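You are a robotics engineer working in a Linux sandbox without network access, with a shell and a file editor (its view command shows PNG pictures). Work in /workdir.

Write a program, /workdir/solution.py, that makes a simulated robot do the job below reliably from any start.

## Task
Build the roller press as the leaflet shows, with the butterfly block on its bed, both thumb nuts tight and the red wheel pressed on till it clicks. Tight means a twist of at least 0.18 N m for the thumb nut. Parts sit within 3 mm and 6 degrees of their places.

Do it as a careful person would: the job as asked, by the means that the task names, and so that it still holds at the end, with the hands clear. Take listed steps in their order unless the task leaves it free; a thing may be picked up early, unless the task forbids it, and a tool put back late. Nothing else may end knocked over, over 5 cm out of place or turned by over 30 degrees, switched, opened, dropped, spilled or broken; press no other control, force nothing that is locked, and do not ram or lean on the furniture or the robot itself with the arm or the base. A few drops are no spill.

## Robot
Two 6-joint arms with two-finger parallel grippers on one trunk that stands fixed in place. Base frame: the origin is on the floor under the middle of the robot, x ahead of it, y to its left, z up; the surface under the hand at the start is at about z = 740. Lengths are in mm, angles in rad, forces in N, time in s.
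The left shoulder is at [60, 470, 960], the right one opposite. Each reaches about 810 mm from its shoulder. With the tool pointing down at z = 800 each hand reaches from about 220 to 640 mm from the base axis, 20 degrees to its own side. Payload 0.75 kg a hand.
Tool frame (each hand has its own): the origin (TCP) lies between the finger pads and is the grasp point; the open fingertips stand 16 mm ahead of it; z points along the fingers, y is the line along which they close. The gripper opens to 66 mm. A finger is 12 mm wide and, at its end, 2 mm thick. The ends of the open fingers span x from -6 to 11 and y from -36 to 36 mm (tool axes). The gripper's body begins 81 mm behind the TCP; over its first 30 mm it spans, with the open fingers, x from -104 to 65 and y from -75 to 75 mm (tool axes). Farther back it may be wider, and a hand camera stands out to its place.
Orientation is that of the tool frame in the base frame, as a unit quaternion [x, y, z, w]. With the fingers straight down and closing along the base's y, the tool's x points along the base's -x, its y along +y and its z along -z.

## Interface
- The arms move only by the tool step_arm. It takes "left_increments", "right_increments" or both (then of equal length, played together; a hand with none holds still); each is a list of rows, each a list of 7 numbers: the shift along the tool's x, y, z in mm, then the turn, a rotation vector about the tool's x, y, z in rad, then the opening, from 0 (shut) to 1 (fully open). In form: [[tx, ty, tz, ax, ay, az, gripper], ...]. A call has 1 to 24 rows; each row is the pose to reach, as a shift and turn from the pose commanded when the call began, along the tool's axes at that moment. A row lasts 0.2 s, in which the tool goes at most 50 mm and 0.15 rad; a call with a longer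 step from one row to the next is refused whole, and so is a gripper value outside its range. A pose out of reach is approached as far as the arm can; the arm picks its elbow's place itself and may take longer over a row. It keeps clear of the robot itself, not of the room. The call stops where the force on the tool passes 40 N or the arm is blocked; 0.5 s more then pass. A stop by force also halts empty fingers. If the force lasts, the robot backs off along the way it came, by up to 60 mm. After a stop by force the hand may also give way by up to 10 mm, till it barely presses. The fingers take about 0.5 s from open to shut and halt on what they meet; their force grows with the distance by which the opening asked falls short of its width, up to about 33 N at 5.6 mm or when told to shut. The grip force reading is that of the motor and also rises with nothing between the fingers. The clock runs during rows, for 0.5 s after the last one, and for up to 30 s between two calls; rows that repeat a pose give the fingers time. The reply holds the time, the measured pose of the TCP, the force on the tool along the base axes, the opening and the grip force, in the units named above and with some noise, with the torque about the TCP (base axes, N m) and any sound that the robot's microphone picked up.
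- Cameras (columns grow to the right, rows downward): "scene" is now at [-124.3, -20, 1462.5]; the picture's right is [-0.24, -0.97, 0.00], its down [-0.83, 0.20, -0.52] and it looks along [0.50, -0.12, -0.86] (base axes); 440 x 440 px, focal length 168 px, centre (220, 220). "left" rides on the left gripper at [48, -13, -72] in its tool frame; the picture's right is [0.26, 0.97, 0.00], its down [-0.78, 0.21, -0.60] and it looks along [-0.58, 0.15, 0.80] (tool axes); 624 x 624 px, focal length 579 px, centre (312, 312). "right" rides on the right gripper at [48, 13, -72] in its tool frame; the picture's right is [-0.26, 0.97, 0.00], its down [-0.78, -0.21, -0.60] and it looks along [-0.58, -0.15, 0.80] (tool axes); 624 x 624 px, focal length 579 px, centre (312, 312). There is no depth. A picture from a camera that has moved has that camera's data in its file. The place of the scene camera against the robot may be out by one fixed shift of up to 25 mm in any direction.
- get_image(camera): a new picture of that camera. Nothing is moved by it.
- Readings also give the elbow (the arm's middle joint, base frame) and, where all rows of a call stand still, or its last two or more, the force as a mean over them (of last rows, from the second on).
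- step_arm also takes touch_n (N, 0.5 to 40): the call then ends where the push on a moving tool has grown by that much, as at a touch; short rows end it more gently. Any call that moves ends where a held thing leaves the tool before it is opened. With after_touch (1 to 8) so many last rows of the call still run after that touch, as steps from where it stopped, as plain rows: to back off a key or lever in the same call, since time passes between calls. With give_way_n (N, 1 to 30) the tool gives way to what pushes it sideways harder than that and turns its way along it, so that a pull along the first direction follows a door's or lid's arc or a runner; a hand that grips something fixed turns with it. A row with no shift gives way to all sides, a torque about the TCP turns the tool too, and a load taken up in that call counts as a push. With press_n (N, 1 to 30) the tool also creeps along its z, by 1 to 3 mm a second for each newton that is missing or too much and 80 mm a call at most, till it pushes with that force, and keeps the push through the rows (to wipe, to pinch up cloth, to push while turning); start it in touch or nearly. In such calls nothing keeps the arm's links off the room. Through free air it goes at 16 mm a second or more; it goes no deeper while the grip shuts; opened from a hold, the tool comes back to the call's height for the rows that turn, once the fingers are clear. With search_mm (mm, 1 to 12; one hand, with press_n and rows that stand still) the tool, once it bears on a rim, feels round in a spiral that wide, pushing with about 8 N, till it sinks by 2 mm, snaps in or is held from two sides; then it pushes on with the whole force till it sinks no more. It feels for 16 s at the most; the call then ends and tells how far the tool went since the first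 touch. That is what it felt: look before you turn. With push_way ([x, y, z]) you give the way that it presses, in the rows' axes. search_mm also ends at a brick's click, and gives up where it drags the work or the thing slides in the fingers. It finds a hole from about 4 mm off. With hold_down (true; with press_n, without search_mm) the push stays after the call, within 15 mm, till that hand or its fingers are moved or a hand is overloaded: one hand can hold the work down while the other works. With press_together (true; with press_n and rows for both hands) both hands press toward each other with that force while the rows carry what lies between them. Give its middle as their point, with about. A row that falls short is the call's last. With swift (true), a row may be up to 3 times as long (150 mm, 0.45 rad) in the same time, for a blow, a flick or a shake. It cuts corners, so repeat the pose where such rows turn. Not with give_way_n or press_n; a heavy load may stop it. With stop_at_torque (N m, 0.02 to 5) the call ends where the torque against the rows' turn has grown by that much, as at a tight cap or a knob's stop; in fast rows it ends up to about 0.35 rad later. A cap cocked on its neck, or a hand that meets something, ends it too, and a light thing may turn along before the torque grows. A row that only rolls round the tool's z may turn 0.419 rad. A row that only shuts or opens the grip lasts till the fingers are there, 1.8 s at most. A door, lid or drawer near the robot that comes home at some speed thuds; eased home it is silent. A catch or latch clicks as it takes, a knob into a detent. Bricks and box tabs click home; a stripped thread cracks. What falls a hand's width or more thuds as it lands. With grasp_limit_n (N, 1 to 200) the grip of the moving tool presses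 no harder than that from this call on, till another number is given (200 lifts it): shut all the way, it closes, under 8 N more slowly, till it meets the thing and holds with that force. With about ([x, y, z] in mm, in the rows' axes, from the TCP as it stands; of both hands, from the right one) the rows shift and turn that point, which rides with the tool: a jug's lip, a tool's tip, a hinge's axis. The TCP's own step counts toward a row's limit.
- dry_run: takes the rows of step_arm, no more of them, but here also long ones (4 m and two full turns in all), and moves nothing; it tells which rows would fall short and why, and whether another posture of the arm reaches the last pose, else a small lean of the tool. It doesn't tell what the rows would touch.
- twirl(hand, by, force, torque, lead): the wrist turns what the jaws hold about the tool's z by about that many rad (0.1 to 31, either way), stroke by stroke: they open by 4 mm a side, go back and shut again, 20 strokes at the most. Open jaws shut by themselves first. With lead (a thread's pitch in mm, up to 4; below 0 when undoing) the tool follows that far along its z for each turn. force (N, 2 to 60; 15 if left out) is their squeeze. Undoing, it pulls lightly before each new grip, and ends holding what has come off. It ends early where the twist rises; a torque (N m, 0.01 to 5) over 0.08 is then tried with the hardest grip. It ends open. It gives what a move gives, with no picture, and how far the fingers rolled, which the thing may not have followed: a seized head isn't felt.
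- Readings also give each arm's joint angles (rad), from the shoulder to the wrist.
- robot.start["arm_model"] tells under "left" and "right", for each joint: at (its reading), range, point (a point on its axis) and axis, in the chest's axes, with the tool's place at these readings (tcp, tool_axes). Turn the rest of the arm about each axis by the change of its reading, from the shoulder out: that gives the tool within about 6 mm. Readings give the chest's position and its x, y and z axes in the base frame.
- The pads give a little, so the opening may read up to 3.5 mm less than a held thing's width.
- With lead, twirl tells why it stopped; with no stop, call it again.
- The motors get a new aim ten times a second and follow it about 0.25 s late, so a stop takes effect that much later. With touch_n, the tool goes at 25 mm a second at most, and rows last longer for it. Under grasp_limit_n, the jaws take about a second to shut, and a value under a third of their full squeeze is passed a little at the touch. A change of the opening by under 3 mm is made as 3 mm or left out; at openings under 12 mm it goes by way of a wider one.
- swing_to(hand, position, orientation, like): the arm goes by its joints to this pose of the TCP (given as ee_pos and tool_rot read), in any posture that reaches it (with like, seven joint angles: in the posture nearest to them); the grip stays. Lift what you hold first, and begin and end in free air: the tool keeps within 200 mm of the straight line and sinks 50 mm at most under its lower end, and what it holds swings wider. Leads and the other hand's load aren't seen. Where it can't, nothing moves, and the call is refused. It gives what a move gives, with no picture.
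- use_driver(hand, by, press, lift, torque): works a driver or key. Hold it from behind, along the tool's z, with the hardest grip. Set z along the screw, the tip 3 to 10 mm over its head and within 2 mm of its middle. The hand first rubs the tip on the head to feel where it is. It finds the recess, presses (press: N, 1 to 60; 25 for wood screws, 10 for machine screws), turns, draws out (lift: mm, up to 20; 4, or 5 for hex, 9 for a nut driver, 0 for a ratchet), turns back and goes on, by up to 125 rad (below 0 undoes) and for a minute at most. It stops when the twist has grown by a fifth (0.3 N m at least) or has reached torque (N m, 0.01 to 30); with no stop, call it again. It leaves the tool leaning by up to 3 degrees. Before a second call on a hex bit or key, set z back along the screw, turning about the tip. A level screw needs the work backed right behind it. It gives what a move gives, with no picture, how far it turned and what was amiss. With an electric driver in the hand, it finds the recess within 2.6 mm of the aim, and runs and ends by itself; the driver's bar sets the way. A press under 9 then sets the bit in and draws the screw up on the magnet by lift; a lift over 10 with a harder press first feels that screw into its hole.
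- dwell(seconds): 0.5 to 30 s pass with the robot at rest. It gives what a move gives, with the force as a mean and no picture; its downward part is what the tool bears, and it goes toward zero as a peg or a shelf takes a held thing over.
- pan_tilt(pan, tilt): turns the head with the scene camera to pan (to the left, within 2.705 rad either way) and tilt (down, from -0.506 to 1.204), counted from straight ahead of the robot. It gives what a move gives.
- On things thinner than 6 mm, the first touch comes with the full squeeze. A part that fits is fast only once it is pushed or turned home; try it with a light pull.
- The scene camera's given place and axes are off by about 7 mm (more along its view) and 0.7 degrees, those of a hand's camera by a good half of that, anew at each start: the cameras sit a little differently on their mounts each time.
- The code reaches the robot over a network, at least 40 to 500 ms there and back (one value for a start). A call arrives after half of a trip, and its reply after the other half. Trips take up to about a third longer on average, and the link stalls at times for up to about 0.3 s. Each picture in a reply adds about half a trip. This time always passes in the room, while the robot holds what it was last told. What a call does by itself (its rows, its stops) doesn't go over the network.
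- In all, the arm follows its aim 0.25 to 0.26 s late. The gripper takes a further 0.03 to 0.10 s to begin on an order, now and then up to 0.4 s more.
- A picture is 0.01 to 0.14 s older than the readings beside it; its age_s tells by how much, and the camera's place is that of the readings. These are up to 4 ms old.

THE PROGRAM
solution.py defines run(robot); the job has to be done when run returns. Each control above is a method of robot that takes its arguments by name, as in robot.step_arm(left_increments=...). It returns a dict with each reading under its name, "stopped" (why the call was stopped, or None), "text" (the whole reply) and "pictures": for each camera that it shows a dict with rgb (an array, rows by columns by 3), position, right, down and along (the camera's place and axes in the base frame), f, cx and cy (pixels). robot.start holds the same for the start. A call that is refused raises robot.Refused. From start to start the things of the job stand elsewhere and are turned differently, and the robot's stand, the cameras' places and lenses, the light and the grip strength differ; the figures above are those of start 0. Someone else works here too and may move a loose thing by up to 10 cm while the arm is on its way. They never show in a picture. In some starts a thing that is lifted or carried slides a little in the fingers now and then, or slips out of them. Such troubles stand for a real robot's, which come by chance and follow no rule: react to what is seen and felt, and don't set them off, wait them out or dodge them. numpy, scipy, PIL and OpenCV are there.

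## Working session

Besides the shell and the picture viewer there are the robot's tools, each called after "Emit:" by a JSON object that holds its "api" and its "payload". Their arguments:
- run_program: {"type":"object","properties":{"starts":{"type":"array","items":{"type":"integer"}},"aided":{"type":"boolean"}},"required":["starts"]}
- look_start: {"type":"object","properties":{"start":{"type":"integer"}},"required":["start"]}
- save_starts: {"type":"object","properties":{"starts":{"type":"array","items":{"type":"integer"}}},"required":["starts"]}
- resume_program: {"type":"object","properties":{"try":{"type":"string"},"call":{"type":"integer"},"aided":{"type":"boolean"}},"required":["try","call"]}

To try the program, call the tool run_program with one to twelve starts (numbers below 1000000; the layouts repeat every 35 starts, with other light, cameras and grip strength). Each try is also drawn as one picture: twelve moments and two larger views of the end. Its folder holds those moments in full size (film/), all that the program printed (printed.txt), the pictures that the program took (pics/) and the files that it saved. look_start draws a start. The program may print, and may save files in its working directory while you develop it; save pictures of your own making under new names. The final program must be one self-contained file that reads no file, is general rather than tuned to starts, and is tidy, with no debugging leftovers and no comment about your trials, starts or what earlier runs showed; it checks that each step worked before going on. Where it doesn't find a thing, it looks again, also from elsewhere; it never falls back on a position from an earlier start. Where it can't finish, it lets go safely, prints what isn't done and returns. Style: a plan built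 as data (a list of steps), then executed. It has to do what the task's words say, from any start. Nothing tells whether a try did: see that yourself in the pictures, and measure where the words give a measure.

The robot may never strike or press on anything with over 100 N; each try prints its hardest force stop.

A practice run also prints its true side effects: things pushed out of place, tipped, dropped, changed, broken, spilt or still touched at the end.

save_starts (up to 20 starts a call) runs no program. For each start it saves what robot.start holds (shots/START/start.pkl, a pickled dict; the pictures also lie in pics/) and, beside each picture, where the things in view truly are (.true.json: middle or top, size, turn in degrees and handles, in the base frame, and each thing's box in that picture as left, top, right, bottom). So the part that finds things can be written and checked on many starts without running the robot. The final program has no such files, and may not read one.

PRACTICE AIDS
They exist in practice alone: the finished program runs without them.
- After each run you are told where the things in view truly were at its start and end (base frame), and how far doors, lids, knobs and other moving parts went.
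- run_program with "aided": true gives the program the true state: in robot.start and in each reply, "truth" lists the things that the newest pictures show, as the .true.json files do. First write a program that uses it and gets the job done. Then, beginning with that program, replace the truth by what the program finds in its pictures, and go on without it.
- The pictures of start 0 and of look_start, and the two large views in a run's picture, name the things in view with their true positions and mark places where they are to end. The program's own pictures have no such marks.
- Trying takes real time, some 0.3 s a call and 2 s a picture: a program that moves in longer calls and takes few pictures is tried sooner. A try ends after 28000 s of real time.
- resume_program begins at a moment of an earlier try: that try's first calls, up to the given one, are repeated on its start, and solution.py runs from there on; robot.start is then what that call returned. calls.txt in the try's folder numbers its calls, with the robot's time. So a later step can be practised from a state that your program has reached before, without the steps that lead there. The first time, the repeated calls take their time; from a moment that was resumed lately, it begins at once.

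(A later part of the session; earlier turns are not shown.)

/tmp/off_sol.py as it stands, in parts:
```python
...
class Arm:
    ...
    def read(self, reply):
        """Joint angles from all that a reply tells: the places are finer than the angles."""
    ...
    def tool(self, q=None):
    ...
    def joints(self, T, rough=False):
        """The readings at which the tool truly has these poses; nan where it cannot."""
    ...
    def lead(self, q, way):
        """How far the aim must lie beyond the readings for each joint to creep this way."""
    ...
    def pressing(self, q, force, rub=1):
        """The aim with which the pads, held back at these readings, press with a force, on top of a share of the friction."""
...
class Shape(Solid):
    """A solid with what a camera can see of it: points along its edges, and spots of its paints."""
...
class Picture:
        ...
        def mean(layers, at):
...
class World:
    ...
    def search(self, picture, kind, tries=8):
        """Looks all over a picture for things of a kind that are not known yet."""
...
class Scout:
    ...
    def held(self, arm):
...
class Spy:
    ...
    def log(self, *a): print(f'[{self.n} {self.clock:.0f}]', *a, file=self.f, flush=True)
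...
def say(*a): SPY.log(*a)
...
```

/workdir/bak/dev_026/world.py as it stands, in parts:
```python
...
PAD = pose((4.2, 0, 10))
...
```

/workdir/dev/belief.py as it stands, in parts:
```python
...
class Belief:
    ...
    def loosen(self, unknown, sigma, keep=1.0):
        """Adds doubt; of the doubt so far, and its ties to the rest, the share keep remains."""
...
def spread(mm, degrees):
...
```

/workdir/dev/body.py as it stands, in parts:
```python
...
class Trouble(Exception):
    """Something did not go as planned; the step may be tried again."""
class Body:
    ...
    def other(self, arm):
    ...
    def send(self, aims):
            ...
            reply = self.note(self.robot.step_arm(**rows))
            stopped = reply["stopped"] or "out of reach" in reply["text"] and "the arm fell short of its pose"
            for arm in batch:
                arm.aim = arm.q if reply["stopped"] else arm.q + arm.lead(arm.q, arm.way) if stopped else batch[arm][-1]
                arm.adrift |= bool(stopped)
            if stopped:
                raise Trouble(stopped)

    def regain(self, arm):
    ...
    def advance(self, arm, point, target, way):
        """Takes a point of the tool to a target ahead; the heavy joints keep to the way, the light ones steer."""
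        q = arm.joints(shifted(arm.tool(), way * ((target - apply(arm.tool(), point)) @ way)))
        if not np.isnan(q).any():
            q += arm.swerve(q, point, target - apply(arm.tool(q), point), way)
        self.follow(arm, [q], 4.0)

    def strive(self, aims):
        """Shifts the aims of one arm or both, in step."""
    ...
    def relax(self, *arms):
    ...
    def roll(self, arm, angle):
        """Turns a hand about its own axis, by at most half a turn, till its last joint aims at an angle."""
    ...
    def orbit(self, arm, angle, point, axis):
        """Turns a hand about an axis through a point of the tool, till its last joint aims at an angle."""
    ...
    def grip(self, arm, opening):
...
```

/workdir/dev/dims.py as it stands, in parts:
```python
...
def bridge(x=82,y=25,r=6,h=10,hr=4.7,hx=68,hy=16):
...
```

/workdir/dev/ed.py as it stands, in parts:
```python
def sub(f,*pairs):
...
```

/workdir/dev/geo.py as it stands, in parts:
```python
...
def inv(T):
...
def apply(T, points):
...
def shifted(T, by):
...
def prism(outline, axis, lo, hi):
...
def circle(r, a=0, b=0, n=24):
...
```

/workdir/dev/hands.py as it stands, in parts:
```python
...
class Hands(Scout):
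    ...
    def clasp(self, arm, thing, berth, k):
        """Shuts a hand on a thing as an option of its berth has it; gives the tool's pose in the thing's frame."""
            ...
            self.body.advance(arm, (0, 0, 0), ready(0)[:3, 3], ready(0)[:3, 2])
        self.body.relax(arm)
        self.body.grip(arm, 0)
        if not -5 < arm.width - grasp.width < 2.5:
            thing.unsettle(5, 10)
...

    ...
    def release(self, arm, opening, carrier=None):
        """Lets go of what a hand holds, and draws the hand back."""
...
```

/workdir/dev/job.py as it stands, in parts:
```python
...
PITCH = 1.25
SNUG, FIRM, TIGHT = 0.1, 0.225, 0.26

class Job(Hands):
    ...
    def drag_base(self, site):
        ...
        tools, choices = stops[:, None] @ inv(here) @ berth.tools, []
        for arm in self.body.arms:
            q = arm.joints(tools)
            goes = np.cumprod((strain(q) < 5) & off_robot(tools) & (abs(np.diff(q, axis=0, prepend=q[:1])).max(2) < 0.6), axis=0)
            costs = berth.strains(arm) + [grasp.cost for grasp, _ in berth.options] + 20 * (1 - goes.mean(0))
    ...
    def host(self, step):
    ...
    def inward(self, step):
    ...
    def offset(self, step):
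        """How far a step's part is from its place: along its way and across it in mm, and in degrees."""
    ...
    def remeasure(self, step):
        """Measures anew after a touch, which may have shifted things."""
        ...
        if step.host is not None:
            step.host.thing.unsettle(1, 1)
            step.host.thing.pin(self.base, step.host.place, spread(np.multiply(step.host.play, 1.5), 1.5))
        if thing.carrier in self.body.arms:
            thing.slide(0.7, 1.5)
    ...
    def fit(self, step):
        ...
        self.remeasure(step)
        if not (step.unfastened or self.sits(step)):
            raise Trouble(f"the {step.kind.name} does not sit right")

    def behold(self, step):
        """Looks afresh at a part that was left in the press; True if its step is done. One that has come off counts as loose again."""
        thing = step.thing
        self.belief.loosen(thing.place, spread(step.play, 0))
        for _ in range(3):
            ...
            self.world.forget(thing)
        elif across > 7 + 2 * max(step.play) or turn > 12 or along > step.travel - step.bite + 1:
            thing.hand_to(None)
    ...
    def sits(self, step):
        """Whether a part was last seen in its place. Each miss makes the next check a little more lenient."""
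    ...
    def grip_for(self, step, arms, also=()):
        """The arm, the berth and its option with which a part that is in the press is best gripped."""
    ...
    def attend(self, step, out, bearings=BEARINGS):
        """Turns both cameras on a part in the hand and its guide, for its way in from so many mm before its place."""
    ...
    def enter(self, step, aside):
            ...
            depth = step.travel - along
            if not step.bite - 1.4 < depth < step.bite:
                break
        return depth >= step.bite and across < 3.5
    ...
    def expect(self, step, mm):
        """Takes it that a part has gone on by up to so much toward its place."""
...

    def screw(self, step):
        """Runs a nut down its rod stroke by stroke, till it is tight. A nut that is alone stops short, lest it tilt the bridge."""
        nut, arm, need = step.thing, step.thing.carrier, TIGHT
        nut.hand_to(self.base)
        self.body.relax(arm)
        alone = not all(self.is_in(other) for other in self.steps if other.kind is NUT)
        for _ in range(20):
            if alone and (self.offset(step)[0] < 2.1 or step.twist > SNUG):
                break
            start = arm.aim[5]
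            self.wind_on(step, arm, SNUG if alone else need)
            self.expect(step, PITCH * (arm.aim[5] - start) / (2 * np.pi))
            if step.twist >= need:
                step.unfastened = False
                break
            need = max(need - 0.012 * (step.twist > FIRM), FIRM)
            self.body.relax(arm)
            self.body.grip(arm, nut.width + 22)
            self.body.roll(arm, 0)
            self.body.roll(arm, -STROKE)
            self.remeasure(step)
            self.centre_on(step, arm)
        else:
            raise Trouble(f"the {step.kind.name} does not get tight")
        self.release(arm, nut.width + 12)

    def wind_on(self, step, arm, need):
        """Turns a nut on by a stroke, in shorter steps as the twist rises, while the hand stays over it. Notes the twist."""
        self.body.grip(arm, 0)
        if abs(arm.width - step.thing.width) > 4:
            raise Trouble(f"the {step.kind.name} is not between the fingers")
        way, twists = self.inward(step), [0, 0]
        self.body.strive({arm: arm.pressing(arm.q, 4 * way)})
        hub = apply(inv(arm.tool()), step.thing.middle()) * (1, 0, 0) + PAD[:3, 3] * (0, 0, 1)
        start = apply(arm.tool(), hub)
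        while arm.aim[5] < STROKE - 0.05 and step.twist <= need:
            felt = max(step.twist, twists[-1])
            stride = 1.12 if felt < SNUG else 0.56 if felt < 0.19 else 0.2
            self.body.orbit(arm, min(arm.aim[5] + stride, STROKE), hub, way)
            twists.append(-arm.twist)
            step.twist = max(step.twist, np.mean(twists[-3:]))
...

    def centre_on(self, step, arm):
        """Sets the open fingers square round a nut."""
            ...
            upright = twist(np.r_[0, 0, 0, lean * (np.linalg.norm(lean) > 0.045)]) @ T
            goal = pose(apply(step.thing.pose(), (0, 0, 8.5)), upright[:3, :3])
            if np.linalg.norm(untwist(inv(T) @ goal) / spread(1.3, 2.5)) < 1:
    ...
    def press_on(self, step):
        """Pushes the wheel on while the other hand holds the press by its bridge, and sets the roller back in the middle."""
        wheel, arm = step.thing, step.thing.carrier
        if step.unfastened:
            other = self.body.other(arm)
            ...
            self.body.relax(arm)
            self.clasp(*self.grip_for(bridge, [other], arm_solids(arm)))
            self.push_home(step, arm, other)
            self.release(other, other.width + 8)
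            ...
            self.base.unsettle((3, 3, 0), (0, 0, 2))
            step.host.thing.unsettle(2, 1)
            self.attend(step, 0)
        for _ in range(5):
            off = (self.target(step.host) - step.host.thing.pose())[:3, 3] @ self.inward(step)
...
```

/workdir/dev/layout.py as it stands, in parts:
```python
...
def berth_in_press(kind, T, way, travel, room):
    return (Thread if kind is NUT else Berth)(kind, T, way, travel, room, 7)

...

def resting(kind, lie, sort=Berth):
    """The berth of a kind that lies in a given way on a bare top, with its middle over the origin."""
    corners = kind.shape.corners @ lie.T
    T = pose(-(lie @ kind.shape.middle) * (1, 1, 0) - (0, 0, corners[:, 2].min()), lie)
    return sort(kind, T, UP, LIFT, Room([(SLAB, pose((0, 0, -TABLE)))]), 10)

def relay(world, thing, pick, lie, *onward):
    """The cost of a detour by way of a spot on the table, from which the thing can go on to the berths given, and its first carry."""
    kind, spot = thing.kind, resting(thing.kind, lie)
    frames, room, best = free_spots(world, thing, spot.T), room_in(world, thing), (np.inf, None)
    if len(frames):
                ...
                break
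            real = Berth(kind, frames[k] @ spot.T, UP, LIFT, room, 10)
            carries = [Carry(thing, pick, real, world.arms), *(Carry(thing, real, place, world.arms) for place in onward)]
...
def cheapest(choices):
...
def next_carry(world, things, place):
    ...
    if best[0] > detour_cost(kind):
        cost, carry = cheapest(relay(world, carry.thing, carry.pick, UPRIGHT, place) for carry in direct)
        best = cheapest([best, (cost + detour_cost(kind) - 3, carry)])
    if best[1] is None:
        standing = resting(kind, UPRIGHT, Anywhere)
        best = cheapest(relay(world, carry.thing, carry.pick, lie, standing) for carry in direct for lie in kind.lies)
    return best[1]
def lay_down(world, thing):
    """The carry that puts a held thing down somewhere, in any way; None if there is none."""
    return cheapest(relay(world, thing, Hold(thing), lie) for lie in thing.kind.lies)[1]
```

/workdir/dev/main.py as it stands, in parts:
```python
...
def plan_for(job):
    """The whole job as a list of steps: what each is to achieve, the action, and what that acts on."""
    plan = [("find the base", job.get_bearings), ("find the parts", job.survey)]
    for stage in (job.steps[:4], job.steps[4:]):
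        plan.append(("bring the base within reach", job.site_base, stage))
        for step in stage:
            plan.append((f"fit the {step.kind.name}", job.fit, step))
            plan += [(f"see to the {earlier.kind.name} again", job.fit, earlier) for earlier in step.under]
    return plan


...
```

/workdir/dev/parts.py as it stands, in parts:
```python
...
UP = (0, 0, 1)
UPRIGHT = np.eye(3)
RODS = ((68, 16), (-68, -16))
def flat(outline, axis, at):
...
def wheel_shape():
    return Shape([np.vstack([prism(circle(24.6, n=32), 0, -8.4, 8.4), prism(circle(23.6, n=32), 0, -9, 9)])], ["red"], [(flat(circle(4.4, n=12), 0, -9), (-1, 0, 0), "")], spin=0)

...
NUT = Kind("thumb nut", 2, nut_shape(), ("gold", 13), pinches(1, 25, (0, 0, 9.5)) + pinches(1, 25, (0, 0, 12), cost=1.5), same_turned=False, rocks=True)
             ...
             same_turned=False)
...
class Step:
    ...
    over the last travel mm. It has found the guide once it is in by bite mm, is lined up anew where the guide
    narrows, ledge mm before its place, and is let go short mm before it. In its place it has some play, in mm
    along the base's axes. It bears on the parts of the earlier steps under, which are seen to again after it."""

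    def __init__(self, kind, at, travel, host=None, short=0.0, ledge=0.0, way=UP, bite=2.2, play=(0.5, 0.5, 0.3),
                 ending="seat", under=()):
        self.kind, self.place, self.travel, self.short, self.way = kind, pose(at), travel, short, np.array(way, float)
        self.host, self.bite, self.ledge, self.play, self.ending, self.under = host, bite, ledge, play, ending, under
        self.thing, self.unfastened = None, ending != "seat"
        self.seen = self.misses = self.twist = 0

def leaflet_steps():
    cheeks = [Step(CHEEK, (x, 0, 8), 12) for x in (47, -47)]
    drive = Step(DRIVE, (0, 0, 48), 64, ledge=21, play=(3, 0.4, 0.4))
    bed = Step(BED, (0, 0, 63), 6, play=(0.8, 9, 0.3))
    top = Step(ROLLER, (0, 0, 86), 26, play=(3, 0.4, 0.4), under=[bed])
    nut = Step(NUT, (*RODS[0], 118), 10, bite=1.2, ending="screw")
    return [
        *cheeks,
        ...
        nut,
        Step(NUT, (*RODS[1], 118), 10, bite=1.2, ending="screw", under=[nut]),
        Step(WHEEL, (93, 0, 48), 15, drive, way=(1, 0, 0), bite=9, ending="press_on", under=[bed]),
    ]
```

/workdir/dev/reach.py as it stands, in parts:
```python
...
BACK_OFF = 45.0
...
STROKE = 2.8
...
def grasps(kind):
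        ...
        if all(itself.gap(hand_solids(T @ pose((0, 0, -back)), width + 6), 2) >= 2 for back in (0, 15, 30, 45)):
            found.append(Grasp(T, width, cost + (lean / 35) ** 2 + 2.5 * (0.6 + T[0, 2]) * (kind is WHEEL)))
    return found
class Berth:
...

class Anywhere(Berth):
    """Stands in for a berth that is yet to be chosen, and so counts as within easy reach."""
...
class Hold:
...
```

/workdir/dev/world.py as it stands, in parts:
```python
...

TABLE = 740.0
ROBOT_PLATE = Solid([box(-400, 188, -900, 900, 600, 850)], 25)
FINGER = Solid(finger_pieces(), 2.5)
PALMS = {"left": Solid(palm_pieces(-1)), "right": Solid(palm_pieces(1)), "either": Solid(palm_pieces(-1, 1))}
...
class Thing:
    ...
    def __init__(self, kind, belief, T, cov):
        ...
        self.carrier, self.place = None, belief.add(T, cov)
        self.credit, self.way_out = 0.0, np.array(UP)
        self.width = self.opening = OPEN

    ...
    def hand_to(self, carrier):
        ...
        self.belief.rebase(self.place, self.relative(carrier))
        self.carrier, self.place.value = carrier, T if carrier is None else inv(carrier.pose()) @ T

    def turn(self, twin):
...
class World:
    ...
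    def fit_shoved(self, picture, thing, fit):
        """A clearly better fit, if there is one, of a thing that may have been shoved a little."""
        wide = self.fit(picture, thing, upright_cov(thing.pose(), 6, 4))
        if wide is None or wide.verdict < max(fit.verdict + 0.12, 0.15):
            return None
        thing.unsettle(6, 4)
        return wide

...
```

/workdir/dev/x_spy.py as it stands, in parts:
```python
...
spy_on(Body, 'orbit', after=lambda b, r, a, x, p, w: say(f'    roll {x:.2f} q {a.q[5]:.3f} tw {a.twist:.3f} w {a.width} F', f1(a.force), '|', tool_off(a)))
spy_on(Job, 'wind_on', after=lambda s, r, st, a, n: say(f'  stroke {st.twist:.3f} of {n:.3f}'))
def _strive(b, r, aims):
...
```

```bash
cd /workdir/dev; awk '{n=substr($1,2)+0} n>=1003 && n<=1019' ../runs/029_start11/log.txt | cut -c1-150 | sed 's/  */ /g'; echo; awk '{n=substr($1,2)+0} n>=1186 && n<=1224' ../runs/029_start26/log.txt | cut -c1-150| sed 's/  */ /g'; for r in 11 26 7; do python3 tr.py 029_start$r 'bridge,thumb' | cut -d' ' -f1,6- | uniq -f1 | tail -7 | cut -c1-200; done
```

```text
[1003 1668] see r base e83 p100 s35 u1 | thumb e80 p95 s43 u1 off -0.2 0.0 2.2 1.2 0.4 -0.1
[1004 1668] see l base e93 p98 s5 u3 | thumb e61 p92 s91 u3 off -0.4 0.1 2.2 1.4 1.4 -0.1
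[1004 1668] attend eyes 2 q -1.0 0.6 1.3 -0.0 1.3 -2.7
[1004 1668] CHECKPOINT before screw cpu 158
[1008 1675] roll -1.60 q -1.614 tw -0.066 w 24.6 F -1.7 2.2 18.3 | -0.1 0.2 6.8 178.3 0.6 116.1
[1009 1677] roll -0.48 q -0.499 tw -0.103 w 24.4 F -1.3 1.6 18.9 | 0.3 0.1 6.4 179.5 -0.9 52.4
[1010 1678] roll 0.08 q 0.056 tw -0.167 w 24.4 F -4.3 5.4 16.2 | 0.6 -0.2 6.0 -179.7 -0.9 20.6
[1011 1680] roll 0.64 q 0.604 tw -0.246 w 24.4 F -2.7 5.0 17.6 | 0.8 -0.3 6.2 -178.9 -0.3 -10.8
[1012 1681] roll 0.84 q 0.798 tw -0.317 w 24.4 F -4.8 5.4 17.9 | 0.8 -0.4 6.2 -178.7 -0.1 -21.8
[1013 1682] roll 1.04 q 0.995 tw -0.322 w 24.4 F -5.3 7.6 16.0 | 0.8 -0.8 6.4 -178.6 0.1 -33.1
[1013 1682] stroke 0.295 of 0.260
[1013 1682] release [] F -5.3 7.6 16.0 w 24.4
[1018 1689] see r base e83 p100 s35 u0 | thumb e83 p90 s100 u2 off -0.4 1.0 1.6 1.6 0.9 -0.1
[1019 1689] see l base e81 p95 s19 u1 | thumb e61 p89 s100 u2 off 0.0 0.1 1.1 1.6 1.0 -0.1
[1019 1689] DONE thumb nut off 0.0 0.1 1.1 1.6 1.0 -0.1
[1019 1689] CHECKPOINT thumb nut cpu 159
[1019 1689] STEP 15 wheel
[1019 1689] take left wheel lean 21 w 49 384.4 166.4 770.8 -0.0 0.5 -95.3

[1186 1874] see l base e84 p96 s41 u5 | thumb e71 p93 s72 u5 off 0.3 -0.5 2.4 -1.3 -1.3 -0.4
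[1187 1874] see r base none | thumb e50 p95 s88 u5 off 0.1 -0.6 2.5 -2.0 -0.4 -0.3
[1187 1874] attend eyes 2 q 1.1 0.7 1.2 -0.0 1.4 -2.6
[1187 1874] CHECKPOINT before screw cpu 183
[1191 1881] roll -1.47 q -1.484 tw -0.076 w 24.6 F 2.5 3.3 13.1 | -0.1 -0.4 12.1 -179.6 1.5 -123.8
[1192 1883] roll -0.35 q -0.365 tw -0.030 w 24.6 F 1.2 2.6 10.6 | -0.1 -0.3 11.5 179.4 1.8 171.9
[1193 1886] roll 0.77 q 0.754 tw -0.085 w 24.6 F -1.9 -3.4 6.4 | -0.2 -0.2 11.3 179.1 0.9 108.1
[1194 1888] roll 1.89 q 1.871 tw -0.165 w 24.6 F 1.4 2.9 10.4 | -0.1 -0.4 10.9 179.8 0.4 44.3
[1195 1890] roll 2.45 q 2.428 tw -0.154 w 24.6 F -1.1 -1.7 5.5 | -0.3 -0.3 10.5 -179.7 0.5 12.3
[1196 1891] roll 2.80 q 2.777 tw -0.182 w 24.6 F 4.3 7.2 11.9 | -0.0 -0.2 10.6 -179.8 0.5 -7.6
[1196 1891] stroke 0.167 of 0.260
[1201 1898] see l base e82 p95 s40 u1 | thumb e80 p90 s100 u2 off 0.8 -0.8 1.7 -1.6 -1.7 -0.3
[1202 1898] see r base e70 p100 s3 u4 | thumb e47 p95 s100 u3 off 1.0 -1.1 1.8 -1.5 -1.7 -0.3
[1211 1912] roll -2.24 q -2.265 tw -0.219 w 25.1 F 3.3 3.0 9.4 | -0.1 -1.1 10.1 -179.1 -0.2 -78.6
[1212 1913] roll -2.04 q -2.053 tw -0.141 w 25.1 F 3.7 5.3 12.2 | 0.1 -1.1 8.9 -178.8 -0.0 -90.7
[1213 1914] roll -1.48 q -1.506 tw -0.232 w 24.4 F 1.5 1.7 7.0 | 0.5 0.4 7.8 -178.6 0.9 -122.0
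[1214 1915] roll -1.28 q -1.307 tw -0.242 w 24.4 F 2.3 3.6 7.3 | 0.7 0.5 7.8 -178.5 1.2 -133.4
[1215 1916] roll -1.08 q -1.107 tw -0.233 w 24.4 F 2.4 2.0 7.4 | 0.7 0.2 7.6 -178.5 1.5 -144.8
[1216 1917] roll -0.88 q -0.906 tw -0.252 w 24.4 F 2.6 3.9 7.0 | 1.1 0.1 7.8 -178.6 1.9 -156.4
[1217 1918] roll -0.68 q -0.709 tw -0.252 w 24.4 F 4.6 7.3 8.3 | 0.8 -0.0 7.5 -178.8 2.1 -167.6
[1218 1920] roll -0.48 q -0.511 tw -0.276 w 24.4 F 2.2 2.2 5.8 | 0.8 -0.4 7.7 -179.0 2.3 -179.0
[1218 1920] stroke 0.260 of 0.260
[1218 1920] release [] F 2.2 2.2 5.8 w 24.4
[1223 1926] see l base e79 p95 s39 u0 | thumb e71 p92 s100 u1 off 1.5 -1.1 1.7 -1.9 -1.7 -0.3
[1224 1926] see r base e89 p79 s5 u1 | thumb e51 p98 s100 u4 off 0.1 -0.1 0.6 -1.8 -1.3 -0.3
[1224 1926] DONE thumb nut off 0.1 -0.1 0.6 -1.8 -1.3 -0.3
[1224 1926] CHECKPOINT thumb nut cpu 184
[1224 1926] STEP 15 wheel
[1224 1926] take left wheel lean 10 w 49 343.6 97.3 770.5 0.0 0.4 -89.6
1003 [('press bri', [1.1, 0.9, 113.0], 0, 1), ('thumb nut', [-67.8, -15.7, 125.0], -8, 0), ('thumb nut', [68.0, 16.7, 127.0], -144, 0)]
1018 [('press bri', [-0.9, 1.1, 113.0], -1, 1), ('thumb nut', [-67.8, -15.7, 125.0], 1, 1), ('thumb nut', [68.0, 16.7, 127.0], 1, 0)]
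1051 [('press bri', [-0.9, 1.1, 113.0], -1, 1), ('thumb nut', [-67.8, -15.7, 125.0], 1, 1), ('thumb nut', [68.0, 16.7, 127.0], 2, 0)]
1065 [('press bri', [-0.9, 1.1, 113.0], -1, 1), ('thumb nut', [-67.8, -15.7, 125.0], 1, 1), ('thumb nut', [67.8, 15.7, 127.0], 2, 0)]
1079 [('press bri', [-1.0, 0.1, 113.0], 0, 1), ('thumb nut', [-68.1, -17.0, 125.0], 2, 1), ('thumb nut', [68.0, 16.0, 127.0], 2, 0)]
1113 [('press bri', [-0.9, 1.1, 113.0], -1, 1), ('thumb nut', [-67.9, -15.0, 125.0], 1, 1), ('thumb nut', [68.0, 16.0, 127.0], 1, 0)]
1123 [('press bri', [0.0, 0.0, 113.0], -1, 1), ('thumb nut', [-67.9, -15.0, 125.0], 1, 1), ('thumb nut', [68.0, 16.0, 127.0], 1, 0)]
1102 [('press bri', [-1.0, -0.0, 113.0], 0, 0), ('thumb nut', [-68.0, -16.0, 126.0], 170, 0), ('thumb nut', [68.0, 16.0, 127.0], -94, 0)]
1121 [('press bri', [-1.0, -0.0, 114.0], 0, 1), ('thumb nut', [-68.0, -16.0, 125.0], -137, 0), ('thumb nut', [68.0, 16.0, 127.0], -93, 0)]
1136 [('press bri', [-0.0, 1.0, 114.0], 0, 1), ('thumb nut', [-68.0, -16.0, 125.0], -158, 1), ('thumb nut', [68.0, 16.0, 127.0], -90, 0)]
1153 [('press bri', [1.0, 1.0, 114.0], 0, 1), ('thumb nut', [-68.0, -16.0, 125.0], -154, 0), ('thumb nut', [68.0, 16.0, 127.0], -89, 0)]
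1201 [('press bri', [1.0, 0.0, 113.0], -1, 0), ('thumb nut', [-68.0, -16.0, 125.0], -154, 0), ('thumb nut', [68.0, 16.0, 126.0], -37, 0)]
1223 [('press bri', [1.0, 0.0, 113.0], -1, 0), ('thumb nut', [-68.0, -16.0, 125.0], -154, 0), ('thumb nut', [68.0, 16.0, 126.0], -147, 0)]
1231 [('press bri', [1.0, 0.0, 113.0], -1, 0), ('thumb nut', [68.0, 16.0, 126.0], -147, 0)]
986 [('press bri', [0.2, 1.0, 114.0], 0, 1), ('thumb nut', [-67.9, -16.5, 125.0], 168, 0), ('thumb nut', [67.9, 16.5, 127.0], 89, 0)]
999 [('press bri', [0.0, 0.0, 114.0], 0, 1), ('thumb nut', [-67.9, -16.5, 125.0], 162, 0), ('thumb nut', [67.9, 16.5, 127.0], 89, 0)]
1037 [('press bri', [0.2, 1.0, 114.0], 1, 1), ('thumb nut', [-67.9, -16.5, 125.0], 163, 0), ('thumb nut', [67.9, 16.5, 127.0], 90, 0)]
1051 [('press bri', [0.0, 0.0, 113.0], 0, 0), ('thumb nut', [-67.9, -16.5, 125.0], 163, 0), ('thumb nut', [67.9, 16.5, 126.0], 134, 0)]
1071 [('press bri', [0.0, 0.0, 113.0], 0, 0), ('thumb nut', [-67.9, -16.5, 125.0], 163, 0), ('thumb nut', [67.9, 16.5, 125.0], -180, 0)]
1088 [('press bri', [0.0, 0.0, 113.0], 0, 0), ('thumb nut', [-67.9, -16.5, 125.0], 163, 0), ('thumb nut', [67.9, 16.5, 125.0], 171, 0)]
1209 [('press bri', [0.0, 0.0, 113.0], 0, 0), ('thumb nut', [-67.9, -16.5, 125.0], 163, 0), ('thumb nut', [67.9, 16.5, 125.0], 172, 0)]
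```

```bash
cd /workdir/dev; cat > /tmp/t.py <<'E'
import re,glob
for f in sorted(glob.glob('/workdir/runs/028_start*/log.txt')):
    out=[]
    for l in open(f):
        if 'STEP' in l and 'nut' in l: out.append('\n'+l.strip()+'\n')
        m=re.search(r'roll (\S+) q (\S+) tw (\S+) w (\S+) F (\S+) (\S+) (\S+) \| (\S+) (\S+) (\S+)',l)
        if m: out.append(f'{float(m[2]):.1f}:{-100*float(m[3]):.0f}'); z=m[10]; w=m[4]; xy=m[8]+','+m[9]
        if 'stroke' in l: out.append(f'[pad {xy},{z} w{w}]')
        m=re.search(r'see . .*thumb.* off (\S+) (\S+) (\S+)',l)
        if m and out and out[-1].startswith('[pad'): out.append(f'z={m[3]}\n')
        if 'DONE thumb' in l: out.append(l.strip())
    if out:
        print('==',f[14:-8]); print('\n'.join(x for x in ' '.join(out).split('\n') if x.strip() and not re.search(r'z=[2-9]',x)))
        import os; os.system(f"python3 tr.py {f[14:-8]} 'bridge,thumb' | cut -d' ' -f1,6- | uniq -f1 | sed 's/press bri/br/; s/thumb nut/n/g' | tr -d \"'(),\" | grep -E ' 12[56]\.0\]' | cut -c1-120 | head -14")
E
python3 -u - < /tmp/t.py
```

```text
== 028_start11
[812 1247] STEP 13 thumb nut
 -1.7:-1 -0.6:-3 0.6:-1 1.7:5 2.8:1 [pad 2.4,0.6,12.1 w24.6] z=1.7
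 -1.7:2 -0.6:2 0.6:3 1.7:19 1.8:15 1.9:15 2.1:14 2.2:14 2.4:15 2.5:21 2.6:13 2.8:18 [pad 1.7,0.5,11.2 w24.6] z=0.6
 -1.7:36 -1.6:28 -1.4:31 -1.3:24 -1.1:17 -1.0:8 0.1:11 0.3:19 0.4:19 0.5:18 0.7:23 0.8:9 1.9:26 2.1:32 2.2:30 [984 1517] DONE thumb nut off 0.4 0.1 0.2 -0.1 0.4 -0.1 
[984 1517] STEP 14 thumb nut
[1063 1627] STEP 14 thumb nut
[1172 1805] STEP 14 thumb nut
[1245 1928] STEP 14 thumb nut
936 [br [1.0 -1.0 113.0] 0 0 n [68.3 15.8 126.0] 85 0]
958 [br [0.0 0.0 116.0] 0 4 n [67.3 15.8 125.0] 120 0]
983 [br [1.0 1.0 122.0] 0 10 n [67.3 15.8 125.0] 18 0]
997 [br [1.0 1.0 122.0] 0 10 n [-66.3 -15.8 150.0] 122 3 n [67.3 15.8 125.0] 18 0]
1000 [br [1.0 1.0 122.0] 0 10 n [-66.3 -16.8 150.0] 122 3 n [67.3 15.8 125.0] 18 0]
1001 [br [1.0 1.0 122.0] 0 10 n [-65.3 -16.9 150.0] 122 3 n [67.3 15.8 125.0] 18 0]
1003 [br [1.0 1.0 121.0] 0 9 n [-67.3 -15.8 146.0] 122 1 n [67.3 15.8 125.0] 18 0]
1006 [br [0.0 1.0 120.0] 0 8 n [-66.3 -16.8 143.0] 121 6 n [67.3 15.8 125.0] 18 0]
1009 [br [0.0 1.0 120.0] 0 8 n [-67.3 -15.8 144.0] 121 1 n [67.3 15.8 125.0] 18 0]
1012 [br [0.0 1.0 118.0] 0 6 n [-67.3 -15.8 138.0] 120 6 n [67.3 15.8 125.0] 18 1]
1016 [br [0.0 1.0 120.0] 0 8 n [-68.3 -15.8 144.0] 121 1 n [67.3 15.8 125.0] 18 0]
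1019 [br [0.0 1.0 120.0] 0 8 n [-68.3 -15.8 143.0] 120 0 n [67.3 15.8 125.0] 18 1]
1022 [br [0.0 0.0 116.0] 0 3 n [-68.3 -16.8 133.0] 120 0 n [67.3 15.8 125.0] 19 0]
1032 [br [0.0 0.0 116.0] -1 3 n [-68.3 -15.8 133.0] 165 0 n [68.3 15.8 125.0] 46 0]
== 028_start18
[699 1076] STEP 13 thumb nut
 -1.7:2 -0.6:-0 0.6:4 1.7:6 2.8:2 [pad 0.4,-0.4,8.6 w24.8] z=1.9
 -1.7:6 -0.6:2 0.6:-2 1.7:-5 2.8:1 [pad 0.2,-0.1,9.7 w24.6] z=0.8
 -1.7:18 -1.6:19 -1.4:17 -1.3:16 -1.1:24 -1.0:36 -0.9:30 [846 1286] DONE thumb nut off -0.1 0.1 0.4 0.5 1.3 0.1 
[846 1286] STEP 14 thumb nut
[847 1288] STEP 14 thumb nut
[860 1310] STEP 14 thumb nut
[981 1422] STEP 14 thumb nut
689 [br [0.0 0.0 126.0] 0 1]
828 [br [-0.9 1.1 113.0] 0 0 n [68.7 16.1 125.0] 98 0]
845 [br [0.1 1.0 116.0] 0 3 n [68.7 16.1 125.0] 15 0]
875 [br [0.1 1.0 116.0] 0 3 n [-68.6 -15.1 150.0] 125 2 n [68.7 16.1 125.0] 15 0]
878 [br [0.1 1.0 116.0] 0 3 n [-68.5 -14.1 150.0] 125 2 n [68.7 16.1 125.0] 15 0]
881 [br [0.1 1.0 116.0] 0 3 n [-65.8 -17.3 141.0] 126 1 n [68.7 16.1 125.0] 15 0]
884 [br [0.1 1.0 116.0] 0 3 n [-67.7 -16.2 133.0] 118 0 n [67.7 16.2 125.0] 15 0]
891 [br [0.1 1.0 116.0] 0 3 n [-65.8 -17.3 143.0] 118 1 n [67.7 16.2 125.0] 15 0]
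894 [br [0.1 1.0 116.0] 0 3 n [-65.7 -16.3 139.0] 118 1 n [67.7 16.2 125.0] 15 0]
897 [br [0.1 1.0 116.0] 0 3 n [-67.7 -16.2 133.0] 119 0 n [67.7 16.2 125.0] 15 0]
904 [br [0.1 1.0 116.0] 0 3 n [-66.8 -18.2 136.0] 119 1 n [67.7 16.2 125.0] 15 0]
907 [br [0.1 1.0 116.0] 0 4 n [-66.8 -17.2 139.0] 119 1 n [67.7 16.2 125.0] 15 0]
910 [br [0.1 1.0 116.0] 0 3 n [-67.7 -16.2 133.0] 119 0 n [67.7 16.2 125.0] 15 0]
917 [br [0.1 1.0 116.0] 0 3 n [-66.8 -17.2 144.0] 119 1 n [67.7 16.2 125.0] 15 0]
== 028_start2
[811 1516] STEP 13 thumb nut
 -1.7:3 -0.6:2 0.6:3 1.7:5 2.8:4 [pad 2.0,2.0,9.6 w24.5] z=1.6
 -1.7:5 -0.6:4 0.6:0 1.7:14 1.8:28 1.9:26 2.1:19 2.2:21 2.4:24 2.5:18 2.6:14 2.8:22 [pad 1.4,2.8,7.4 w24.5] z=0.6
 -1.7:32 -1.6:17 -1.4:37 -1.3:25 -1.1:12 -1.0:10 -0.9:38 -0.7:31 [977 1817] DONE thumb nut off -0.0 0.0 0.1 -0.0 0.0 0.0 
[977 1817] STEP 14 thumb nut
[978 1820] STEP 14 thumb nut
[982 1828] STEP 14 thumb nut
[986 1835] STEP 14 thumb nut
936 [br [-0.2 -1.0 113.0] 0 0 n [67.7 15.5 126.0] 79 0]
958 [br [0.0 0.0 117.0] 0 5 n [67.9 16.5 125.0] 141 0]
976 [br [0.2 1.0 120.0] 0 8 n [67.9 16.5 125.0] 80 0]
== 028_start30
[768 1353] STEP 13 thumb nut
 -1.7:7 -0.6:6 0.6:3 1.7:4 2.8:4 [pad 0.1,-0.0,10.4 w24.8] z=1.4
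 -1.7:4 -0.6:0 0.6:5 1.7:22 1.8:21 1.9:32 2.1:32 [903 1577] DONE thumb nut off 0.0 0.2 0.5 -0.2 0.0 -0.5 
[903 1577] STEP 14 thumb nut
 -1.7:2 -0.6:4 0.6:0 1.7:0 2.8:8 [pad 0.1,-0.3,11.7 w24.8] z=1.9
 -1.7:5 -0.6:2 0.5:0 1.7:3 2.8:13 [pad 0.3,0.2,10.9 w24.5] z=0.9
 -1.7:22 -1.6:25 -1.4:26 -1.3:26 -1.2:21 -1.0:30 -0.9:24 -0.7:18 -0.6:9 0.5:19 0.7:8 1.8:37 1.9:5 
[1054 1833] STEP 14 thumb nut
 -1.5:22 -1.4:45 -1.2:37 [1087 1888] DONE thumb nut off -0.1 -0.2 0.7 0.8 0.3 -0.4
885 [br [-1.0 0.2 113.0] 0 0 n [68.1 15.1 126.0] 132 0]
902 [br [-0.7 1.2 115.0] 0 2 n [68.1 15.1 125.0] -147 0]
917 [br [-0.7 1.2 115.0] 0 2 n [-66.2 -15.5 147.0] -61 1 n [68.1 15.1 125.0] -147 0]
920 [br [-0.7 1.2 115.0] 0 2 n [-67.4 -16.3 146.0] -61 0 n [68.1 15.1 125.0] -147 0]
921 [br [-0.7 1.2 115.0] 0 2 n [-67.4 -16.3 145.0] -61 0 n [68.1 15.1 125.0] -147 0]
923 [br [-0.7 1.2 115.0] 0 2 n [-67.4 -16.3 141.0] -62 2 n [68.1 15.1 125.0] -147 0]
926 [br [-0.7 1.2 115.0] 0 2 n [-68.4 -16.0 133.0] -62 0 n [68.1 15.1 125.0] -147 0]
937 [br [-0.7 1.2 115.0] 0 2 n [-68.4 -16.0 133.0] 179 0 n [68.1 15.1 125.0] -147 0]
952 [br [-0.7 1.2 115.0] 0 2 n [-68.4 -16.0 131.0] -145 0 n [67.2 15.3 125.0] -147 0]
967 [br [-0.7 1.2 115.0] 0 2 n [-68.4 -16.0 130.0] -104 0 n [67.2 15.3 125.0] -147 0]
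982 [br [-1.0 0.2 114.0] 0 2 n [-68.4 -16.0 129.0] -62 0 n [67.2 15.3 125.0] -147 0]
998 [br [-1.0 0.2 114.0] 0 1 n [-68.4 -16.0 128.0] -24 0 n [67.2 15.3 125.0] -147 0]
1013 [br [0.0 0.0 114.0] 0 1 n [-67.4 -16.3 127.0] 19 0 n [68.1 15.1 125.0] -146 0]
1028 [br [0.0 0.0 113.0] 0 0 n [-67.4 -16.3 126.0] 60 0 n [68.1 15.1 125.0] -146 0]
== 028_start7
[698 1225] STEP 13 thumb nut
[787 1366] STEP 13 thumb nut
[829 1451] STEP 13 thumb nut
[838 1466] STEP 13 thumb nut
688 [br [0.0 0.0 126.0] 0 0]
689 [br [0.2 -1.0 126.0] 0 0]<stdin>:14: SyntaxWarning: invalid escape sequence '\.'
```

```bash
cd /workdir/dev; cat > /tmp/t.py <<'E'
import re,numpy as np
for run in ('029_start7','029_start11','029_start26'):
    m=np.loadtxt(f'/workdir/runs/{run}/motors.txt'); rows=[]
    for l in open(f'/workdir/runs/{run}/log.txt'):
        k=re.search(r'\[(\d+) .*roll (\S+) q (\S+) tw (\S+) w (\S+) F (\S+) (\S+) (\S+)',l)
        if k:
            r=m[m[:,0]==int(k[1])][0]; rows.append((r[0],r[1],(r[13]-r[7])*1000,(r[11]-r[5])*1000,-float(k[4])*1000,float(k[8])))
    rows=np.array(rows); free=rows[rows[:,4]<100]
    print(run,'free: lag',free[:,2].mean(),free[:,2].std(),'tw',free[:,4].mean(),free[:,4].std(),'corr',np.corrcoef(free[:,2],free[:,4])[0,1])
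    print(' '.join(f'{a:.0f}/{b:.0f}' for a,b in rows[:,[2,4]][-62:]))
E
python3 - < /tmp/t.py
```

```text
029_start7 free: lag 10.996512450884637 3.1256868069259074 tw 37.338235294117645 28.649304628722536 corr 0.2010666525494587
9/-23 8/21 8/39 10/74 16/16 16/37 10/-21 13/44 9/25 11/34 7/41 8/56 9/54 7/-12 8/2 12/34 12/-8 11/49 11/62 14/-21 8/28 8/64 9/68 12/77 10/55 11/22 10/39 7/35 10/16 10/23 9/80 11/64 8/27 12/97 10/75 14/4 7/91 9/12 15/63 11/35 10/47 13/41 55/463 40/339 13/49 44/362 14/51 12/42 9/-2 11/16 9/32 17/71 16/88 25/74 24/144 29/206 27/199 29/218 28/203 29/210 48/393 40/284
029_start11 free: lag 9.489645888262013 3.6501736017530715 tw 32.266666666666666 23.94289502591995 corr 0.4152852077502071
6/24 10/9 10/44 9/-19 9/24 9/34 18/58 6/53 12/54 5/40 8/17 13/-13 11/30 3/-1 13/48 6/31 5/38 6/13 9/68 8/-2 4/51 13/101 10/18 2/-16 10/21 8/-15 9/31 15/89 11/5 8/13 8/66 11/34 17/76 11/46 7/19 7/19 13/33 19/64 13/60 14/29 10/71 2/9 11/33 4/24 14/58 18/127 15/121 16/59 19/111 38/300 32/238 35/208 36/217 37/247 31/226 48/346 10/66 15/103 20/167 32/246 38/317 41/322
029_start26 free: lag 9.13674908684395 3.4988045943226056 tw 38.23809523809524 27.399289925751255 corr 0.40635033678130156
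4/35 5/34 10/32 13/47 9/23 8/20 14/38 8/17 8/11 12/57 4/36 10/101 6/82 7/30 5/58 6/34 7/61 11/40 13/18 5/4 6/24 6/12 6/40 13/65 9/40 8/63 7/23 8/38 6/4 14/4 12/63 9/74 17/72 5/-22 6/-15 9/32 12/51 15/95 11/55 12/-38 10/83 16/85 25/199 35/312 26/222 41/322 28/221 12/128 14/76 15/30 16/85 19/165 22/154 23/182 27/219 15/141 28/232 29/242 29/233 28/252 31/252 33/276
```

```bash
cd /workdir/dev; cat > /tmp/t.py <<'E'
from ed import sub
sub('body.py','''            stopped = reply["stopped"] or "out of reach" in reply["text"] and "the arm fell short of its pose"
            for arm in batch:
                arm.aim = arm.q if reply["stopped"] else arm.q + arm.lead(arm.q, arm.way) if stopped else batch[arm][-1]
                arm.adrift |= bool(stopped)
            if stopped:
                raise Trouble(stopped)
''','''            if reply["stopped"]:
                for arm in self.arms:
                    arm.aim, arm.adrift = arm.q, True
                raise Trouble(reply["stopped"])
            if "out of reach" in reply["text"]:
                for arm in batch:
                    arm.aim, arm.adrift = arm.q + arm.lead(arm.q, arm.way), True
                raise Trouble("the arm fell short of its pose")
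            for arm in batch:
                arm.aim = batch[arm][-1]
''',
'''        """Takes a point of the tool to a target ahead; the heavy joints keep to the way, the light ones steer."""
        q = arm.joints(shifted(arm.tool(), way * ((target - apply(arm.tool(), point)) @ way)))
        if not np.isnan(q).any():
''','''        """Takes a point of the tool to a target ahead. If the hand points that way, the light joints alone steer."""
        T = arm.tool()
        by, steers = target - apply(T, point), T[:3, 2] @ way > 0.7 or way[2] < -0.7 and T[2, 2] < -0.55
        q = arm.joints(shifted(T, way * (by @ way) if steers else by))
        if steers and not np.isnan(q).any():
''')
sub('body.py','''T[:3, 2] @ way > 0.7 or way[2] < -0.7 and T[2, 2] < -0.55''','''T[:3, 2] @ way > 0.67''')
sub('parts.py','''    return Shape([np.vstack([prism(circle(24.6, n=32), 0, -8.4, 8.4), prism(circle(23.6, n=32), 0, -9, 9)])], ["red"], [(flat(circle(4.4, n=12), 0, -9), (-1, 0, 0), "")], spin=0)''',
'''    disc = np.vstack([prism(circle(radius, n=32), 0, -x, x) for radius, x in ((24.6, 7), (24.3, 8.2), (23.6, 9))])
    return Shape([disc], ["red"], [(flat(circle(4.4, n=12), 0, -9), (-1, 0, 0), "")], spin=0)''',
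'''In its place it has some play, in mm
    along the base's axes. It bears''','''In its place it has some play, in mm
    along the base's axes and in degrees. It bears''',
'''play=(0.5, 0.5, 0.3),
                 ending="seat", under=()):''','''play=((0.5, 0.5, 0.3), 1),
                 ending="seat", under=()):''',
'''host, bite, ledge, play, ending, under
''','''host, bite, ledge, spread(*play), ending, under
''',
'''self.seen = self.misses = self.twist = 0''','''self.seen = self.misses = self.visits = 0''',
'''ledge=21, play=(3, 0.4, 0.4))''','''ledge=21, play=((3, 0.4, 0.4), 0.3))''',
'''play=(0.8, 9, 0.3))''','''play=((0.8, 9, 0.3), 1))''',
'''26, play=(3, 0.4, 0.4), under''','''26, play=((3, 0.4, 0.4), 0.3), under''',
'''    nut = Step(NUT, (*RODS[0], 118), 10, bite=1.2, ending="screw")
''','',
'''        nut,
        Step(NUT, (*RODS[1], 118), 10, bite=1.2, ending="screw", under=[nut]),
''','''        *(Step(NUT, (*rod, 118), 10, bite=1.2, ending="screw") for rod in RODS),
''')
sub('world.py','''        self.credit, self.way_out = 0.0, np.array(UP)
''','''        self.credit, self.way_out, self.give = 0.0, np.array(UP), SHOVE
''',
'''        self.carrier, self.place.value = carrier, T if carrier is None else inv(carrier.pose()) @ T
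''','''        self.carrier, self.give = carrier, SHOVE
        self.place.value = T if carrier is None else inv(carrier.pose()) @ T
''',
'''upright_cov(thing.pose(), 6, 4))''','''np.diag(thing.give ** 2))''',
'''        thing.unsettle(6, 4)
''','''        self.belief.loosen(thing.place, thing.give)
''',
'''TABLE = 740.0
''','''TABLE = 740.0
SHOVE = spread(6, 4)
''')
sub('reach.py',''' + 2.5 * (0.6 + T[0, 2]) * (kind is WHEEL)''','',
'''class Anywhere(Berth):''','''class Shaft(Berth):
    """The wheel's berth: the hand has to lean away from the press, where the other hand will hold it."""

    def effort(self, q, live):
        lean = -self.tools[live, :3, 2] @ self.way
        return np.where(lean > 0.26, super().effort(q, live) + 7 * np.maximum(0.6 - lean, 0), np.inf)


class Anywhere(Berth):''')
sub('layout.py','''(Thread if kind is NUT else Berth)(kind''','''{NUT: Thread, WHEEL: Shaft}.get(kind, Berth)(kind''',
'''def resting(kind, lie, sort=Berth):
    """The berth of a kind that lies in a given way on a bare top, with its middle over the origin."""''',
'''def resting(kind, lie, lift=0, sort=Berth):
    """The berth of a kind that lies in a given way on a bare top, or so many mm above it, with its middle over the origin."""''',
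'''corners[:, 2].min()), lie)''','''corners[:, 2].min() - lift), lie)''',
'''def relay(world, thing, pick, lie, *onward):''','''def relay(world, thing, pick, spot, *onward):''',
'''    kind, spot = thing.kind, resting(thing.kind, lie)
''','',
'''real = Berth(kind, frames''','''real = Berth(thing.kind, frames''',
'''carry.pick, UPRIGHT, place)''','''carry.pick, resting(kind, UPRIGHT), place)''',
'''resting(kind, UPRIGHT, Anywhere)''','''resting(kind, UPRIGHT, sort=Anywhere)''',
'''carry.pick, lie, standing) for carry in direct for lie in kind.lies)''','''carry.pick, resting(kind, lie), standing) for carry in direct for lie in kind.lies)''',
'''    return cheapest(relay(world, thing, Hold(thing), lie) for lie in thing.kind.lies)[1]''',
'''    carries = (cheapest(relay(world, thing, Hold(thing), resting(thing.kind, lie, lift)) for lie in thing.kind.lies)[1]
               for lift in (0, 5, 11))
    return next(filter(None, carries), None)''')
sub('hands.py','''grasp.width < 2.5:''','''grasp.width < 1.3:''')
sub('job.py','''SNUG, FIRM, TIGHT = 0.1, 0.225, 0.26''','''SNUG, FIRM, TIGHT = 0.12, 0.225, 0.36''',
'''            step.host.thing.unsettle(1, 1)
            step.host.thing.pin(self.base, step.host.place, spread(np.multiply(step.host.play, 1.5), 1.5))
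''','''            self.belief.loosen(step.host.thing.place, step.host.play)
            step.host.thing.pin(self.base, step.host.place, 1.5 * step.host.play)
''',
'''        if not (step.unfastened or self.sits(step)):
            raise Trouble(f"the {step.kind.name} does not sit right")
''','''        if not (step.unfastened or self.sits(step)):
            raise Trouble(f"the {step.kind.name} does not sit right")
        step.thing.give = 2 * step.play
''',
'''self.belief.loosen(thing.place, spread(step.play, 0))''','''self.belief.loosen(thing.place, step.play)''',
'''across > 7 + 2 * max(step.play) or''','''across > 7 + 2 * step.play.max() or''',
'''            if not step.bite - 1.4 < depth < step.bite:
''','''            if across > 3.5 or not step.bite - 1.4 < depth < step.bite:
''',
'''            self.clasp(*self.grip_for(bridge, [other], arm_solids(arm)))
''','''            shifts = (0 * UP_, 20 * way, 40 * way, -BACK_OFF * arm.tool()[:3, 2])
            self.clasp(*self.grip_for(bridge, [other], [(solid, shifted(T, by)) for solid, T in arm_solids(arm) for by in shifts]))
'''.replace('0 * UP_','0 * way'),
'''        wheel, arm = step.thing, step.thing.carrier
''','''        wheel, arm, way = step.thing, step.thing.carrier, self.inward(step)
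''',
'''            step.host.thing.unsettle(2, 1)
            self.attend(step, 0)
''','''            self.belief.loosen(step.host.thing.place, step.host.play)
            self.attend(step, 0)
''',
'''            self.body.relax(arm)
            step.host.thing.unsettle(2, 1)
''','''            self.body.relax(arm)
''',
'''        for arm in self.body.arms:
            for thing in self.held(arm):
                if thing is self.base:''','''        for arm in sorted(self.body.arms, key=lambda arm: -arm.tool()[2, 3]):
            for thing in self.held(arm):
                if thing is self.base:''')
s=open('job.py').read()
a=s.index('    def screw(self'); b=s.index('    def centre_on')
s=s[:a]+'''    def screw(self, step):
        """Runs a nut down its rod stroke by stroke. It is tightened only once both are down, lest it tilt the bridge."""
        nut, arm = step.thing, step.thing.carrier
        visits = [other.visits for other in self.steps if other.kind is NUT]
        need, twists = TIGHT if all(visits) else SNUG, []
        nut.hand_to(self.base)
        for _ in range(20):
            start = arm.aim[5]
            twists += self.wind_on(step, arm, need)
            self.expect(step, PITCH * (arm.aim[5] - start) / (2 * np.pi))
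            if np.mean(twists[-2:]) >= need or sum(twist > FIRM for twist in twists) >= 12:
                break
            self.body.relax(arm)
            self.body.grip(arm, nut.width + 22)
            self.body.roll(arm, 0)
            self.body.roll(arm, -STROKE)
            self.remeasure(step)
            if not any(visits) and self.offset(step)[0] < 1.9:
                break
            self.centre_on(step, arm)
        else:
            raise Trouble(f"the {step.kind.name} does not get tight")
        step.visits, step.unfastened = step.visits + 1, need < TIGHT
        self.release(arm, nut.width + 12)

    def wind_on(self, step, arm, need):
        """Turns a nut on by a stroke, in shorter strides as it nears its seat, while the hand stays over it. Gives the twists."""
        self.body.relax(arm)
        self.body.grip(arm, 0)
        if abs(arm.width - step.thing.width) > 4:
            raise Trouble(f"the {step.kind.name} is not between the fingers")
        way, height, twists = self.inward(step), self.offset(step)[0], [0, 0]
        self.body.strive({arm: arm.pressing(arm.q, way * (4 if height > 5.5 else 1.5))})
        hub = apply(inv(arm.tool()), step.thing.middle()) * (1, 0, 0) + PAD[:3, 3] * (0, 0, 1)
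        start = apply(arm.tool(), hub)
        while arm.aim[5] < STROKE - 0.05 and np.mean(twists[-2:]) < need:
            loaded = max(twists[-2:]) > SNUG
            self.body.orbit(arm, min(arm.aim[5] + (0.28 if loaded else 0.56 if height < 1.9 else 1.12), STROKE), hub, way)
            twists.append(-arm.twist)
            if np.linalg.norm(np.cross(apply(arm.tool(), hub) - start, way)) > (2.5 if loaded else 3.5) and len(twists) > 4:
                break
        return twists

'''+s[b:]
s=s.replace('(0, 0, 8.5)), upright','(0, 0, 10.3)), upright')
open('job.py','w').write(s)
sub('main.py','''            plan += [(f"see to the {earlier.kind.name} again", job.fit, earlier) for earlier in step.under]
''','''            plan += [(f"see to the {earlier.kind.name} again", job.fit, earlier) for earlier in step.under]
            plan += [("tighten the thumb nut", job.fit, nut) for nut in nuts if step is nuts[-1]]
''','''("find the parts", job.survey)]
''','''("find the parts", job.survey)]
    nuts = [step for step in job.steps if step.kind is NUT]
''')
sub('x_spy.py',"say(f'  stroke {st.twist:.3f} of {n:.3f}')","say(f'  stroke {np.mean(r[-2:]):.3f} of {n:.3f}')")
E
python3 - < /tmp/t.py; cat belief.py | sed -n 20,58p; grep -n "def spread" -A4 geo.py belief.py
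```

```text
        self.cov[unknown.at] *= keep
        self.cov[:, unknown.at] *= keep
        sigma = np.asarray(sigma, float)
        self.cov[unknown.at, unknown.at] += np.diag(sigma ** 2) if sigma.ndim == 1 else sigma

    def rebase(self, unknown, J):
        """The unknown's error becomes J times the errors so far."""
        self.cov[unknown.at] = J @ self.cov
        self.cov[:, unknown.at] = self.cov @ J.T

    def measure(self, J, pull, information, floor, only=None):
        """Takes in a fit of J's quantities, never trusted beyond floor, for all unknowns or only one."""
        PJ = self.cov @ J.T
        gain = PJ @ inv(np.eye(len(J)) + information @ (J @ PJ + floor))
        free = np.zeros(len(self.cov), bool)
        free[slice(None) if only is None else only.at] = True
        self.cov -= gain @ information @ PJ.T * (free | free[:, None])
        self.cov = (self.cov + self.cov.T) / 2
        step = gain @ pull * free
        for unknown in self.unknowns:
            unknown.correct(step[unknown.at])

    def impose(self, J, error, sigma):
        """Takes in that J's quantities are off by error, give or take sigma."""
        self.measure(J, error / sigma ** 2, np.diag(sigma ** -2), 0)


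class Unknown:
    """A pose or a list of numbers, with its rows in the covariance."""

    def __init__(self, value, at):
        self.value, self.at = value, at

    def correct(self, step):
        self.value = self.value @ twist(step) if self.value.ndim == 2 else self.value + step


def spread(mm, degrees):
    return np.r_[np.broadcast_to(mm, 3), np.radians(np.broadcast_to(degrees, 3))]
belief.py:57:def spread(mm, degrees):
belief.py-58-    return np.r_[np.broadcast_to(mm, 3), np.radians(np.broadcast_to(degrees, 3))]
```

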